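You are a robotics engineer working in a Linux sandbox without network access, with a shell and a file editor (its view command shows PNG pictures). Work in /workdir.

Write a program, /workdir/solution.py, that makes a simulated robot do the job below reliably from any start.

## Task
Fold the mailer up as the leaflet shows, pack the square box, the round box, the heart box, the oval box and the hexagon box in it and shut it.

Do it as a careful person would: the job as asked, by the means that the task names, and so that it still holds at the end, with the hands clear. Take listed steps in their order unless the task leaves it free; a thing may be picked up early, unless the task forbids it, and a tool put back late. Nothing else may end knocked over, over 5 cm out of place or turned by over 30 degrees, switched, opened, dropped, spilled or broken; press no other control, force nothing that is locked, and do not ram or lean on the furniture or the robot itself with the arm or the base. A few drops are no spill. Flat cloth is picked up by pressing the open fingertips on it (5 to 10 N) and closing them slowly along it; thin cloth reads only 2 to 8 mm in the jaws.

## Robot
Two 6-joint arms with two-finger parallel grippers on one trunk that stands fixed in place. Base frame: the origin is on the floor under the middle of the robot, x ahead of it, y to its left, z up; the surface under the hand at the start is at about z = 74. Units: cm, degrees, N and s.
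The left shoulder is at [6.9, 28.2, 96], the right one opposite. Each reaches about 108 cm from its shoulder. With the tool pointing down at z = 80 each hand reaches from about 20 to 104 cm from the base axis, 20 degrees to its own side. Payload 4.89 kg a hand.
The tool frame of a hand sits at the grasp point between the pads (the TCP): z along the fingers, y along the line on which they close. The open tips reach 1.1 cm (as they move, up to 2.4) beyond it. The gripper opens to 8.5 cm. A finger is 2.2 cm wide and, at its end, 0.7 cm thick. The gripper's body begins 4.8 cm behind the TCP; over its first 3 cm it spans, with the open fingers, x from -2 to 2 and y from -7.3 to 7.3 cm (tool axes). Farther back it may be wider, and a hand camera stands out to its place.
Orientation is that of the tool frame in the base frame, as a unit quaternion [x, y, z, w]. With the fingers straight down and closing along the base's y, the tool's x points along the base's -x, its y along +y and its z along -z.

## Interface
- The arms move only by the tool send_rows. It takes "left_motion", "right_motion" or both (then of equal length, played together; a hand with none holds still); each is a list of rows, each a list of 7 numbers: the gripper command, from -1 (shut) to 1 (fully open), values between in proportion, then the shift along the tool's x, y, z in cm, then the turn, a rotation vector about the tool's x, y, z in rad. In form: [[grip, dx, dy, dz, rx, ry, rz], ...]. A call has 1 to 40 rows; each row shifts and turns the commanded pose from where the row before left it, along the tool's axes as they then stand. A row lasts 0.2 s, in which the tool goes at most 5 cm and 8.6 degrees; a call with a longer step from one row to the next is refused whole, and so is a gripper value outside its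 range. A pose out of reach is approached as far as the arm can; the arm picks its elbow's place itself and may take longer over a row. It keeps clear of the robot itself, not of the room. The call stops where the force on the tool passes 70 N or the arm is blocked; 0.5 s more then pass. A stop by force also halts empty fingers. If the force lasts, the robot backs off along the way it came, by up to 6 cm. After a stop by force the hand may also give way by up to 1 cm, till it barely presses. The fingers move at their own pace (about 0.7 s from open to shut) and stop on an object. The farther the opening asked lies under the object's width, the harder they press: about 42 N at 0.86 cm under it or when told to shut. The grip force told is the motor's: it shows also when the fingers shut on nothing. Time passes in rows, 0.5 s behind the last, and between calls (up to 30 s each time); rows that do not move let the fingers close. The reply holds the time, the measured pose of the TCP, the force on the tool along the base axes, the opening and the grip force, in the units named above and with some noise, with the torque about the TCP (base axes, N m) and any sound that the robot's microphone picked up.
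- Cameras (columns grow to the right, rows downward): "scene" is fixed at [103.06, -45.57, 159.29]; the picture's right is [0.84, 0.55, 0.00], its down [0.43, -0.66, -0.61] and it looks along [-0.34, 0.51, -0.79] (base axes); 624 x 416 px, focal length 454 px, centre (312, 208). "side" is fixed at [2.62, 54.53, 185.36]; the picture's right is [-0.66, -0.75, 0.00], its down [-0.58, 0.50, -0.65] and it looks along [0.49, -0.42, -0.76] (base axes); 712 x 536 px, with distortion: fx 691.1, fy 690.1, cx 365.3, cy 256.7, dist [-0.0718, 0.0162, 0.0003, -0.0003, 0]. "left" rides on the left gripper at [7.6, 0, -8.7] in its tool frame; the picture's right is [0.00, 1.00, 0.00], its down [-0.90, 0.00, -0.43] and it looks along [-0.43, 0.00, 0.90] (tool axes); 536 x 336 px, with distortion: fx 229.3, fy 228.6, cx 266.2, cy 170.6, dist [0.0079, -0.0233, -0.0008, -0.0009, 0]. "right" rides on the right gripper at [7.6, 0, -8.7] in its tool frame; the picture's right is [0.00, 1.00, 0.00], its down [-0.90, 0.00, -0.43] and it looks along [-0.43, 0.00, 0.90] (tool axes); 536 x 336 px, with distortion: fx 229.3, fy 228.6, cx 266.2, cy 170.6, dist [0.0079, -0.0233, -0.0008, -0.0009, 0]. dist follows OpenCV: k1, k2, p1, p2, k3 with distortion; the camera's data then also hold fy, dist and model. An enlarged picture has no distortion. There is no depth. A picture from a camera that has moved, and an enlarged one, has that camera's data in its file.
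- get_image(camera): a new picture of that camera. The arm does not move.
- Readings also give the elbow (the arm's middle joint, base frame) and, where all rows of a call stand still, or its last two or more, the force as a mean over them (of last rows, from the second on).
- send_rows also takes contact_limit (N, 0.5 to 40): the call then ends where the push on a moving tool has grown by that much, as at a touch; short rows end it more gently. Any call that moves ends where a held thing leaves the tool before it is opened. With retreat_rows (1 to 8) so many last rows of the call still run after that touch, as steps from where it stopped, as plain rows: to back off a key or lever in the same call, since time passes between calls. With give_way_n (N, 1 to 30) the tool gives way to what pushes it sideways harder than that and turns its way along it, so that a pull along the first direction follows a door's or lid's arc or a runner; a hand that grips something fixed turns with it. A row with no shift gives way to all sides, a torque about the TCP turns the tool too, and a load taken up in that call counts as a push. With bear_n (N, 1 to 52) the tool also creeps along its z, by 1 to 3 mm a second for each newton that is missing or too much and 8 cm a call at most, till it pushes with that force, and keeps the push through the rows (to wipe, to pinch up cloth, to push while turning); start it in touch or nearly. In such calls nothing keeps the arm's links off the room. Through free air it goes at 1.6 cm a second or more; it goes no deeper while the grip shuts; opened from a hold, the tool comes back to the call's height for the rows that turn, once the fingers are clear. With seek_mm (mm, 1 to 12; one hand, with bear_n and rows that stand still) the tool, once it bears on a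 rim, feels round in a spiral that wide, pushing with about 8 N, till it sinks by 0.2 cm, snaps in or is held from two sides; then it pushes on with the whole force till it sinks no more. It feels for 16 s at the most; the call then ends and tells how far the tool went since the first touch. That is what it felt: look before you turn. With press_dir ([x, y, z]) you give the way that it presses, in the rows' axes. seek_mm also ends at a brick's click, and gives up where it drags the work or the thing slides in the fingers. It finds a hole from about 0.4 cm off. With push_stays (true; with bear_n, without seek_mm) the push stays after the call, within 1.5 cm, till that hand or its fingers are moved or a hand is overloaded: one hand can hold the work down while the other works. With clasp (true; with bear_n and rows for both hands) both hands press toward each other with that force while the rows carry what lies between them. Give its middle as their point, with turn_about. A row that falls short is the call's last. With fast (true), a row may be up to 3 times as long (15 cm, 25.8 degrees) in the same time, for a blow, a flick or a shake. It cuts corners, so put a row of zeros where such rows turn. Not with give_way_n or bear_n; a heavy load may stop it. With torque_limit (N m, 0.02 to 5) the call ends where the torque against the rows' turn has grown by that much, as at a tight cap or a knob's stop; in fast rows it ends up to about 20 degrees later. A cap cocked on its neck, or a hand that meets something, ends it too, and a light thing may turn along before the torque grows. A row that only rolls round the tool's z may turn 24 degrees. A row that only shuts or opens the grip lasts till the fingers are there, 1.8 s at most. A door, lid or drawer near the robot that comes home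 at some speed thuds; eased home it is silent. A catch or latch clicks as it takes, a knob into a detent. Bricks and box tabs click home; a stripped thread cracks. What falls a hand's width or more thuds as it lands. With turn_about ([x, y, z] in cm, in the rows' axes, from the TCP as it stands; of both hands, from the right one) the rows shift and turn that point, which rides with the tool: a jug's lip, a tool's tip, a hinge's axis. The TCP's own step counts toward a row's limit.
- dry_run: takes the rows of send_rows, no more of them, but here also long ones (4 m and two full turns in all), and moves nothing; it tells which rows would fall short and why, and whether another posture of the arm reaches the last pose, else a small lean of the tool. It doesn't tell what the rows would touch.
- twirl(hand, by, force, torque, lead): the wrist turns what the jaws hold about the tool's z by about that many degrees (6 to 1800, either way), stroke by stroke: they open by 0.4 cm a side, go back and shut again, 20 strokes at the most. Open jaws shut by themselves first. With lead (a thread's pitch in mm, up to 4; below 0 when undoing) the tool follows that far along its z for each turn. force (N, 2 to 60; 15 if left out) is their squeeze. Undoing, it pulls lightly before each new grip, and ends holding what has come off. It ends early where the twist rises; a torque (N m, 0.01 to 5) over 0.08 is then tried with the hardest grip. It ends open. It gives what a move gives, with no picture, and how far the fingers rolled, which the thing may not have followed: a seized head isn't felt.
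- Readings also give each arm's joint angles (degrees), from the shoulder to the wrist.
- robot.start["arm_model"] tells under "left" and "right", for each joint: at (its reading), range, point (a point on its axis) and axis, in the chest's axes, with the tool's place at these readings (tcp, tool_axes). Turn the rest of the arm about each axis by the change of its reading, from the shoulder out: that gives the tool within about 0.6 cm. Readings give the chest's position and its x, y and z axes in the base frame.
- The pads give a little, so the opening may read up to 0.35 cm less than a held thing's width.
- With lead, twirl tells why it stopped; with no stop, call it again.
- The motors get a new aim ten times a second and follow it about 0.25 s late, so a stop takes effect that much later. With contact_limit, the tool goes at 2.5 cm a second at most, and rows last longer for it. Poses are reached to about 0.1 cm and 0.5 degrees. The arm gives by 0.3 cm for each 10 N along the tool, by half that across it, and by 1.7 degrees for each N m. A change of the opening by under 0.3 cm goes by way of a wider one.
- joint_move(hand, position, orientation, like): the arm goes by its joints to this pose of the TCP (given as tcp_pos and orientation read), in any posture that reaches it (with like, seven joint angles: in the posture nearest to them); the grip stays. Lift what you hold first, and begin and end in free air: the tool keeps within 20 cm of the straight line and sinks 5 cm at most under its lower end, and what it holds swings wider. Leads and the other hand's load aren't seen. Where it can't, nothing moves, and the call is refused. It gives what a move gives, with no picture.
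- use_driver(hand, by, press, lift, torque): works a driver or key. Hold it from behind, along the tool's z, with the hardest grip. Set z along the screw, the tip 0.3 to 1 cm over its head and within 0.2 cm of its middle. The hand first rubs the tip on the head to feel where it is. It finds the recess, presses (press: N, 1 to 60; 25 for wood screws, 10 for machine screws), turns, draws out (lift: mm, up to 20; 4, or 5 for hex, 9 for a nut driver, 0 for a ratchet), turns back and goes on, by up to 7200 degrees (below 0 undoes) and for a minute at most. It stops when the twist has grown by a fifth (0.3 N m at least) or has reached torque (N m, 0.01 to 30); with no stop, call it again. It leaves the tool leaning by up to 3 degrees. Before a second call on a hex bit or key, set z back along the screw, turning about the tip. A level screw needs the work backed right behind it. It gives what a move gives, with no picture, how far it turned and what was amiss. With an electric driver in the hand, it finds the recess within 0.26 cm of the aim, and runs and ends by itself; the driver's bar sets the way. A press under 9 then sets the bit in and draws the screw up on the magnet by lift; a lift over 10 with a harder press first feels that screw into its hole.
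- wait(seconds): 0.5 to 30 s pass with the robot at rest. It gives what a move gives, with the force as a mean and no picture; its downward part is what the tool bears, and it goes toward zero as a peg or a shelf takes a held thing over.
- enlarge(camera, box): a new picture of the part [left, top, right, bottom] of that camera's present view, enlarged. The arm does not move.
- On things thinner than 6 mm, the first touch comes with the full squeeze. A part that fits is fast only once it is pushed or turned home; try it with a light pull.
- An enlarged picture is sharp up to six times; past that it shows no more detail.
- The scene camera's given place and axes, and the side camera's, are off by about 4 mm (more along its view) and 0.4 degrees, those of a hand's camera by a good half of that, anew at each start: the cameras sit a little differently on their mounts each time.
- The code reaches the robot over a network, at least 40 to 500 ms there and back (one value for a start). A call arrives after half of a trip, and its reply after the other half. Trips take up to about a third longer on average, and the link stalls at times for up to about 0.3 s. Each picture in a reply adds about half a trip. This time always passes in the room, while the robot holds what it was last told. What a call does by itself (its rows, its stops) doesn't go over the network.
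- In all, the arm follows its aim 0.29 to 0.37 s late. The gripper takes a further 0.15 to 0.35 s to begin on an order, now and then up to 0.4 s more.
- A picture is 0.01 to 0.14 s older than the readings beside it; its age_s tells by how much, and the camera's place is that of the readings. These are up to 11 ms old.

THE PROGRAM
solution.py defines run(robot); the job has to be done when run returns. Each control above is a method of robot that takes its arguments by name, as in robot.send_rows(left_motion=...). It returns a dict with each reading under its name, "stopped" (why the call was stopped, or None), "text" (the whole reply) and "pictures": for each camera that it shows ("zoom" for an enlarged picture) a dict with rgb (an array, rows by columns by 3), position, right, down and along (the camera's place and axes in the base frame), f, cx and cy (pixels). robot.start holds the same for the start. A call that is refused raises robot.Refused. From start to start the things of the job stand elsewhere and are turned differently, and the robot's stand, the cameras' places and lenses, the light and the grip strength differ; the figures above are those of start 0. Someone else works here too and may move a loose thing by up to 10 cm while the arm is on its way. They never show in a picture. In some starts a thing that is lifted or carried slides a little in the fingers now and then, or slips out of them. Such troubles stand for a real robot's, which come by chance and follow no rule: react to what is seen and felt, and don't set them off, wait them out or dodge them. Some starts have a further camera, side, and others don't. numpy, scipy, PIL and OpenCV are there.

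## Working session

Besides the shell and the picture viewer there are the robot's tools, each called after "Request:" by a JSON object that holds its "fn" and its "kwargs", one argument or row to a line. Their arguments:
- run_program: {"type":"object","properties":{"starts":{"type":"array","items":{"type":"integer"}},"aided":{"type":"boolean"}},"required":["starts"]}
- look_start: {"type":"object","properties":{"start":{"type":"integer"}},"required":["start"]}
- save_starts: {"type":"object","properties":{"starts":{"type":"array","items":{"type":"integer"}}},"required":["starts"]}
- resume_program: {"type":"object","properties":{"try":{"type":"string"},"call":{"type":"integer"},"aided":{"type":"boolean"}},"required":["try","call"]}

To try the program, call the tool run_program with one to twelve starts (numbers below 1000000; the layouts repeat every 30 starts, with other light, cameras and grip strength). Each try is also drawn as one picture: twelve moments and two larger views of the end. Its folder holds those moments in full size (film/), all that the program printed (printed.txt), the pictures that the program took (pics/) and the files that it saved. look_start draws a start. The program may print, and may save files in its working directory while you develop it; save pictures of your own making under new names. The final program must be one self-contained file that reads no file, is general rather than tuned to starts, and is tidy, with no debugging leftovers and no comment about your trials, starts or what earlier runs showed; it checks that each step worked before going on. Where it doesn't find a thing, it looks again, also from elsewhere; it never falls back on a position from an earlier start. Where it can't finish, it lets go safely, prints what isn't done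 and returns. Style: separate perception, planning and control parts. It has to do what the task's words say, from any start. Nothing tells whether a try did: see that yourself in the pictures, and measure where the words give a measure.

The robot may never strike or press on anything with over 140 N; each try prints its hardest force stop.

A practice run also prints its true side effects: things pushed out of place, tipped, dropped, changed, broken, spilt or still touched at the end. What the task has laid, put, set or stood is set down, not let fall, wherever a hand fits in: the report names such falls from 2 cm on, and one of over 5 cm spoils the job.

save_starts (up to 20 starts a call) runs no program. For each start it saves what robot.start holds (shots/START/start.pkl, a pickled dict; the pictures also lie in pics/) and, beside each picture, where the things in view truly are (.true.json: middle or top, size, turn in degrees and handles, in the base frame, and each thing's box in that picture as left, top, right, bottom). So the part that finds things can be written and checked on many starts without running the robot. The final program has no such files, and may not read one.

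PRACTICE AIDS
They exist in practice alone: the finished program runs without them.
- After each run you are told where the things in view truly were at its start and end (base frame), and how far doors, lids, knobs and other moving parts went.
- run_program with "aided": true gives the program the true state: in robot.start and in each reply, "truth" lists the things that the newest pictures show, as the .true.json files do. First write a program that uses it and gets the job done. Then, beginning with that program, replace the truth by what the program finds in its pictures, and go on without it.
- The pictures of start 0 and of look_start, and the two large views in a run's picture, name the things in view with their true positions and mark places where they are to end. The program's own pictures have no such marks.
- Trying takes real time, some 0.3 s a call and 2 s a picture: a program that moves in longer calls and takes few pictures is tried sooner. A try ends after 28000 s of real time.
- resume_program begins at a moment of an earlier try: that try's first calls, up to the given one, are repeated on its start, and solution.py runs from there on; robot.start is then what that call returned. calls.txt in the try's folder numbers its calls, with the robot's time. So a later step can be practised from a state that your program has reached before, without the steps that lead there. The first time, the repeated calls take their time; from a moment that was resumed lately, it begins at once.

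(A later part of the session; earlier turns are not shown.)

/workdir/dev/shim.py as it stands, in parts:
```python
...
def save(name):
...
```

View /workdir/runs/081_start130/film.png

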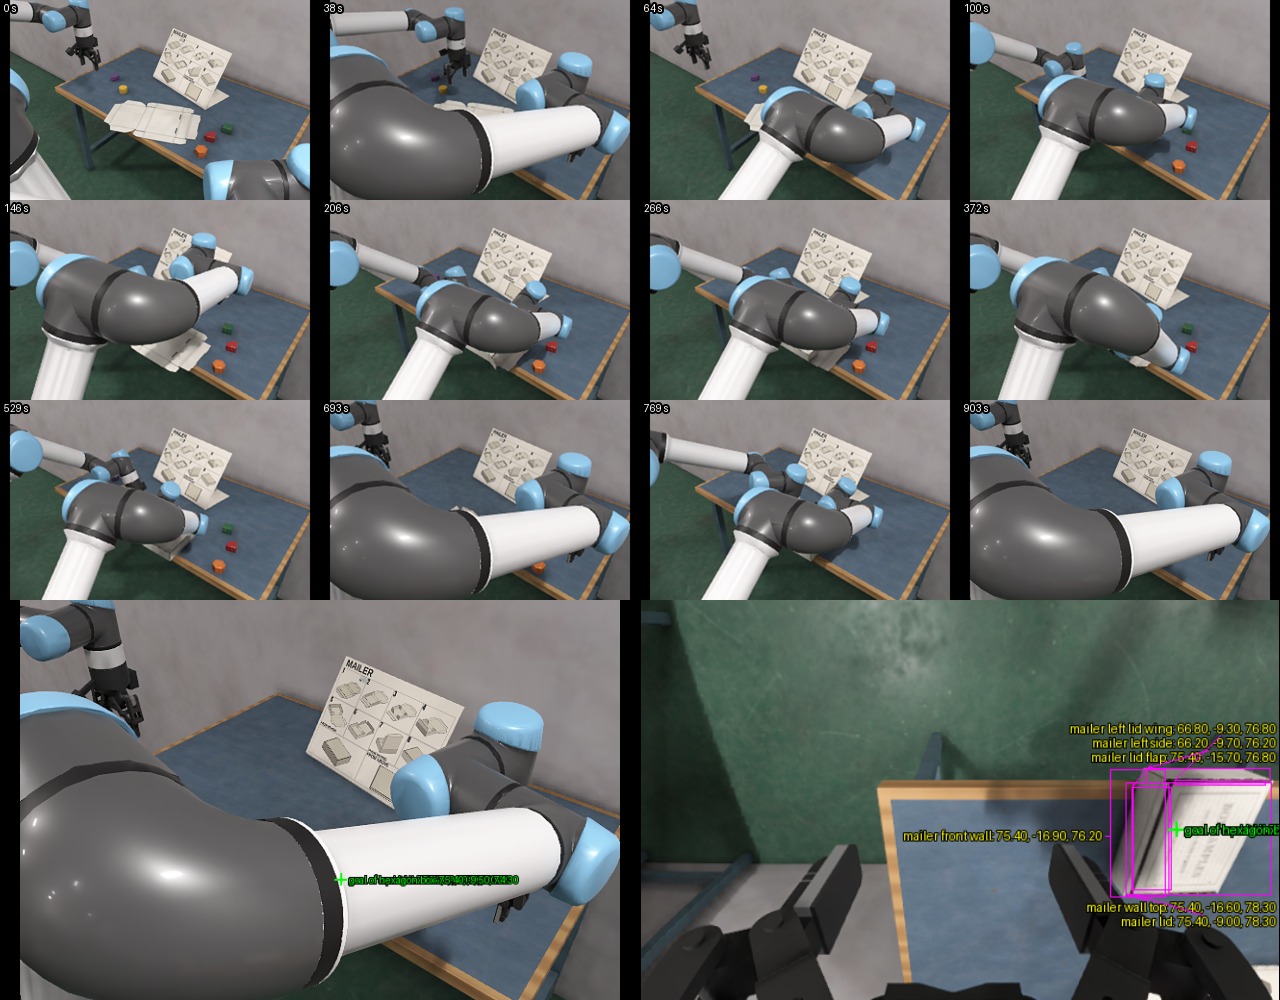

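View /workdir/runs/081_start134/film.png

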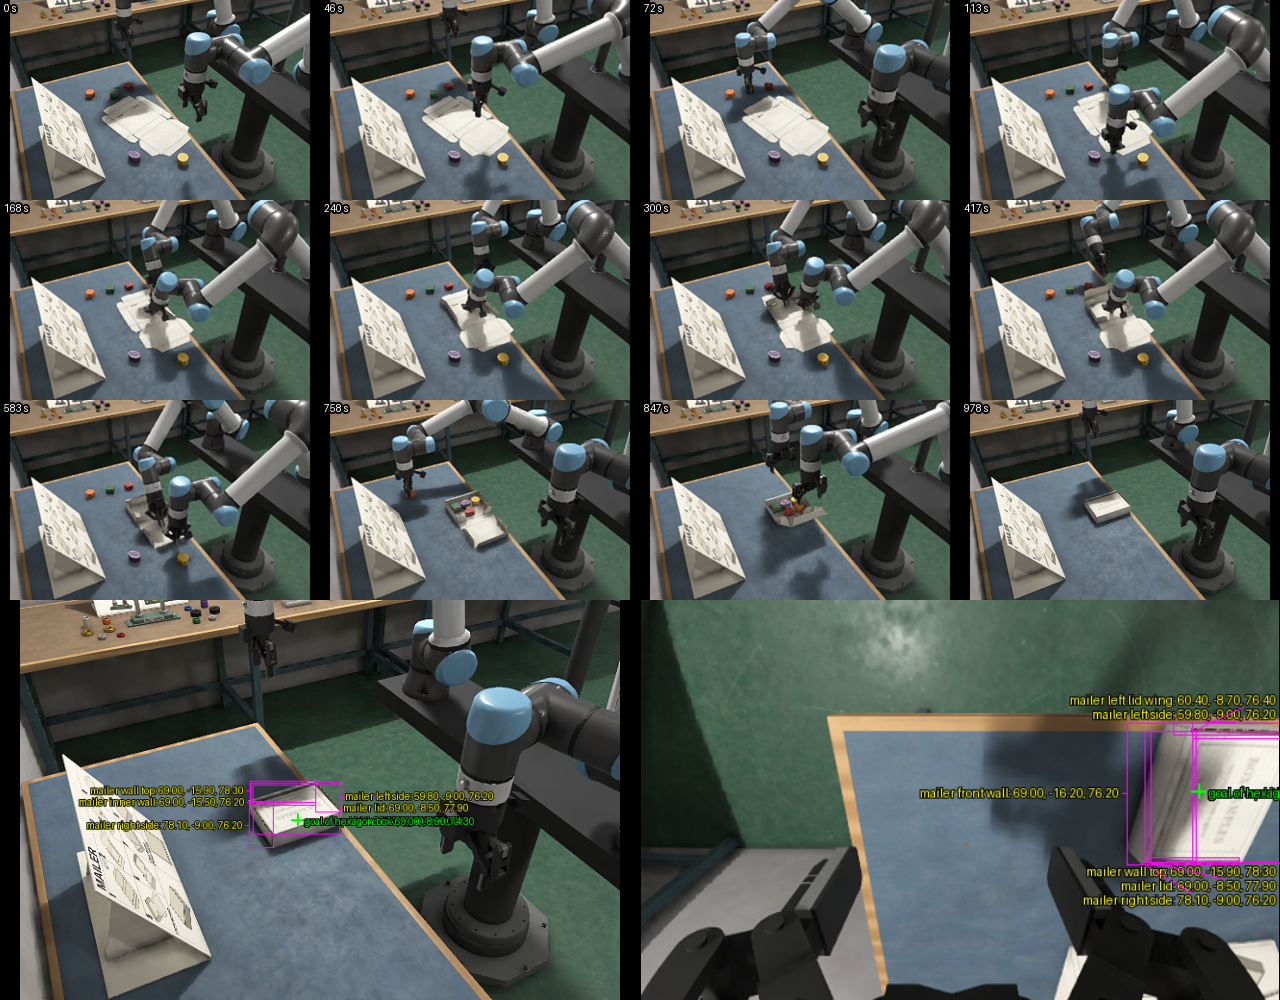

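View /workdir/runs/081_start138/film.png

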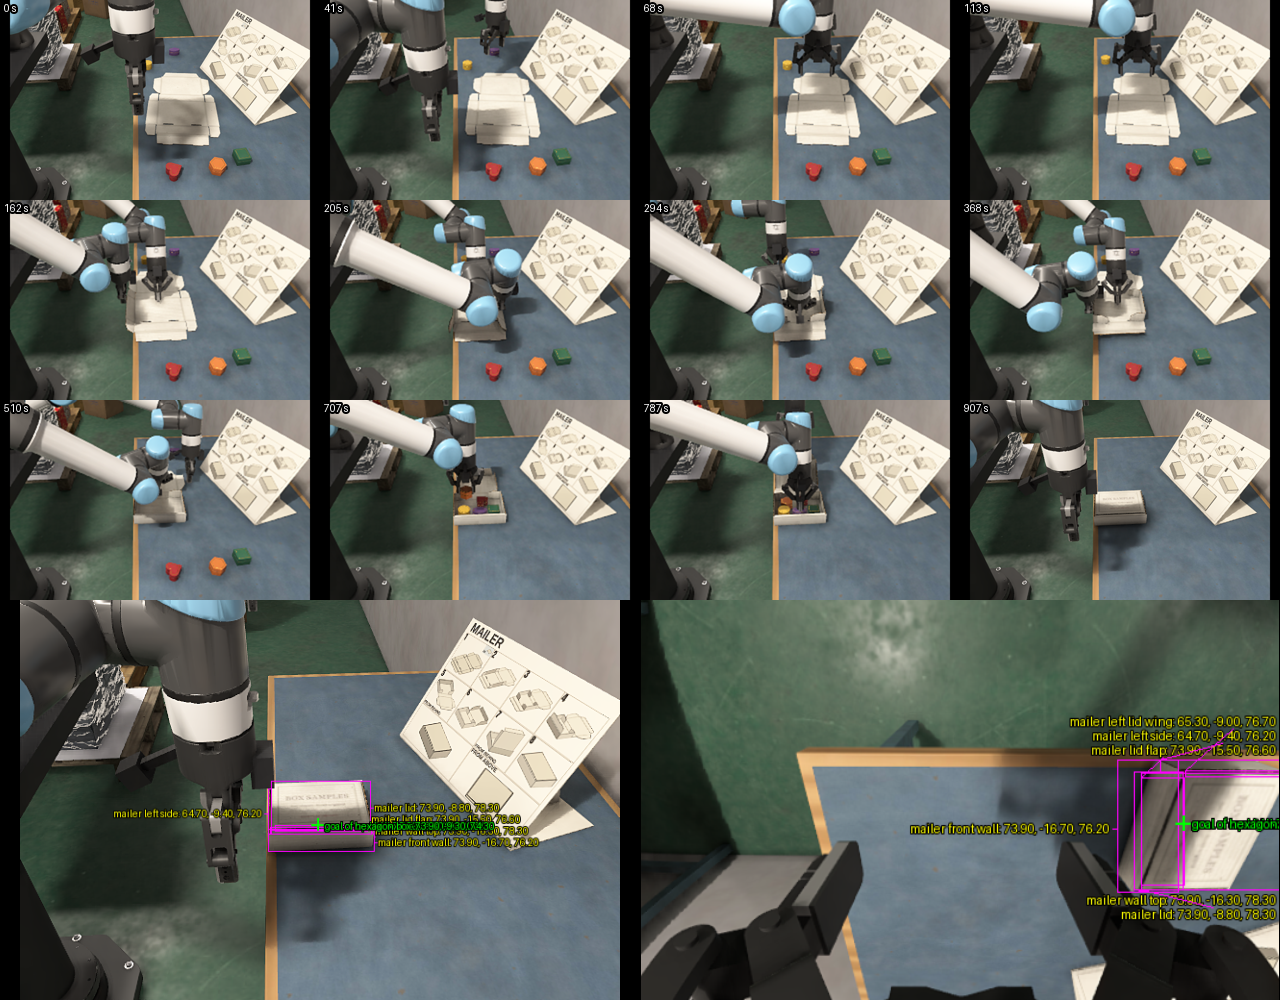

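```bash
cd /workdir; ls runs/081_start130/pics | grep png | tail -22 | tr '\n' ' '; echo; ls runs/081_start138/pics | grep png | head -40 | tr '\n' ' '; echo; grep -n -i -B6 -A8 "left the tool" runs/081_start138/calls.txt | cut -c1-220; head -50 runs/081_start138/calls.txt | cut -c1-160
python3 - <<'E'
import glob,os
from PIL import Image, ImageDraw
def sheet(files,out,cols=4):
    w,h=402,252
    rows=(len(files)+cols-1)//cols
    S=Image.new('RGB',(w*cols,h*rows))
    for i,f in enumerate(files):
        im=Image.open(f).convert('RGB').resize((w,h))
        ImageDraw.Draw(im).text((4,4),os.path.basename(f),fill=(255,0,0))
        S.paste(im,((i%cols)*w,(i//cols)*h))
    S.save(out)
sheet(sorted(glob.glob('runs/081_start130/pics/*.png'))[-12:],'dev/check_130.png')
sheet([f for f in sorted(glob.glob('runs/081_start138/pics/*left.png'))][:16],'dev/check_138.png')
E
```

```text
297_right.png 298_left.png 301_right.png 308_right.png 314_right.png 317_left.png 324_left.png 330_left.png 333_right.png 340_right.png 346_right.png 349_left.png 356_left.png 361_left.png 365_right.png 372_right.png 377_right.png 386_left.png 401_right.png 402_left.png 437_right.png 438_left.png 
000_left.png 000_right.png 000_scene.png 000_side.png 003_left.png 006_left.png 010_right.png 012_right.png 015_right.png 017_right.png 020_right.png 024_left.png 026_left.png 029_left.png 033_left.png 047_right.png 048_left.png 052_left.png 054_left.png 057_left.png 059_left.png 074_right.png 075_left.png 086_right.png 087_left.png 096_right.png 131_right.png 132_left.png 140_right.png 158_left.png 170_right.png 171_left.png 180_right.png 239_right.png 240_left.png 249_left.png 291_right.png 292_left.png 296_right.png 303_right.png 
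1 2.1 s send_rows
2 4.6 s send_rows
3 4.7 s get_image
4 7.3 s send_rows
5 7.4 s get_image
6 11.2 s send_rows
7 13.7 s send_rows
8 13.8 s get_image
9 16.5 s send_rows
10 16.6 s get_image
11 20.4 s send_rows
12 20.5 s get_image
13 24.3 s send_rows
14 24.4 s get_image
15 27.0 s send_rows
16 27.1 s get_image
17 30.7 s send_rows
18 34.4 s send_rows
19 34.5 s get_image
20 38.4 s send_rows
21 38.5 s get_image
22 41.1 s send_rows
23 41.2 s get_image
24 44.8 s send_rows
25 48.8 s send_rows
26 48.9 s get_image
27 50.9 s send_rows
28 51.8 s send_rows
29 54.0 s send_rows
30 56.0 s send_rows
31 58.5 s send_rows
32 59.8 s send_rows
33 61.1 s send_rows
34 62.8 s send_rows
35 64.1 s send_rows
36 68.2 s send_rows
37 68.3 s get_image
38 68.5 s get_image
39 73.1 s send_rows
40 75.6 s send_rows
41 75.7 s get_image
42 79.5 s send_rows
43 79.6 s get_image
44 83.4 s send_rows
45 83.5 s get_image
46 87.3 s send_rows
47 87.4 s get_image
48 92.9 s send_rows
49 93.8 s send_rows
50 96.1 s send_rows
```

View /workdir/dev/check_130.png

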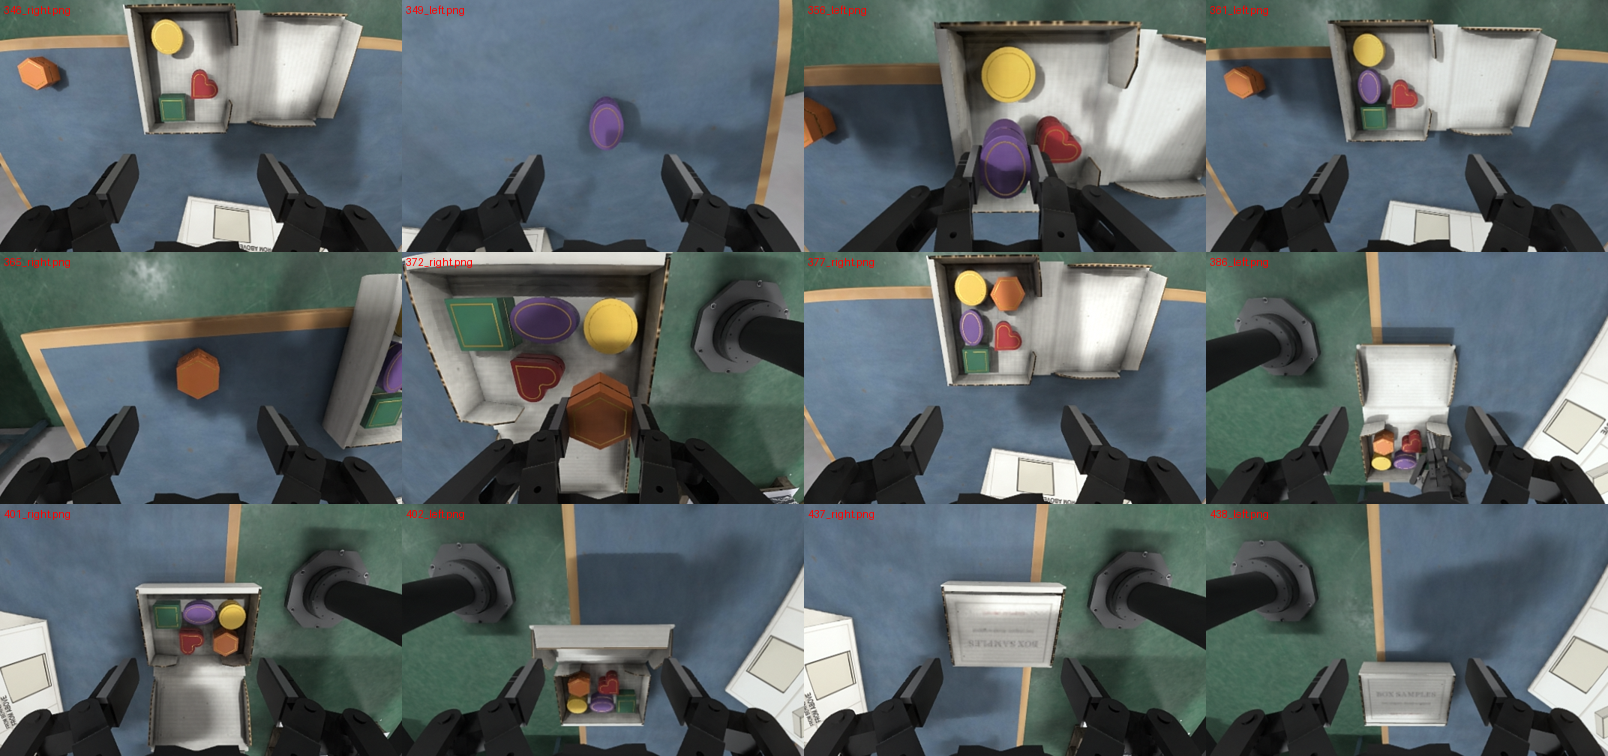

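View /workdir/dev/check_138.png

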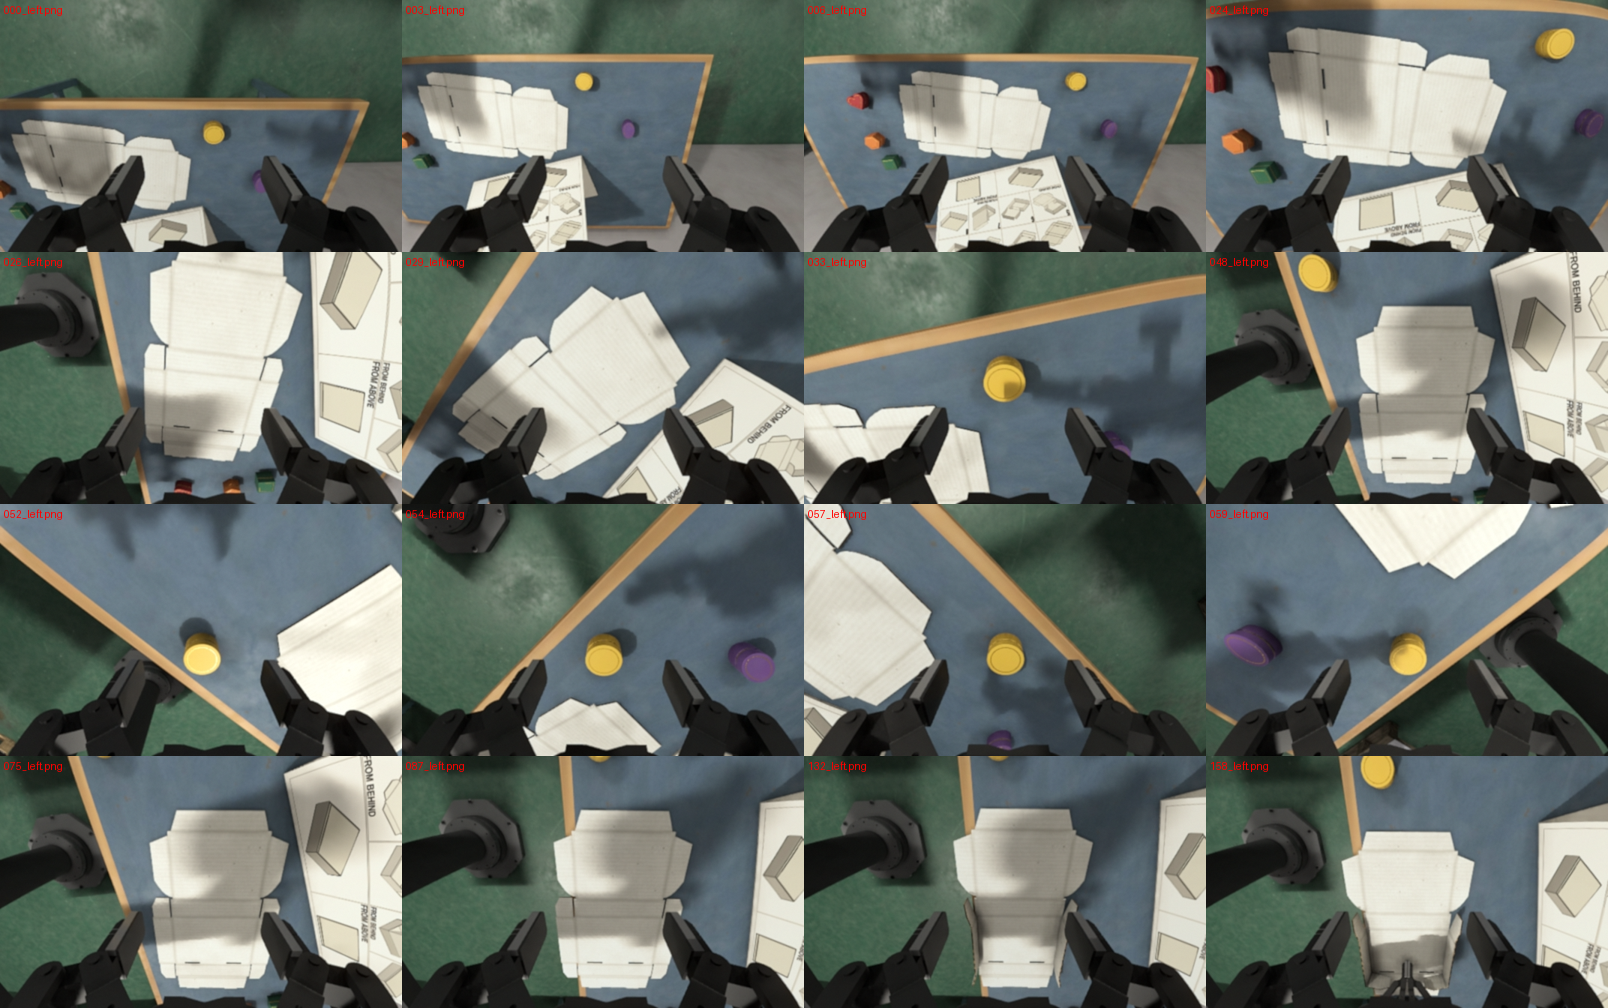

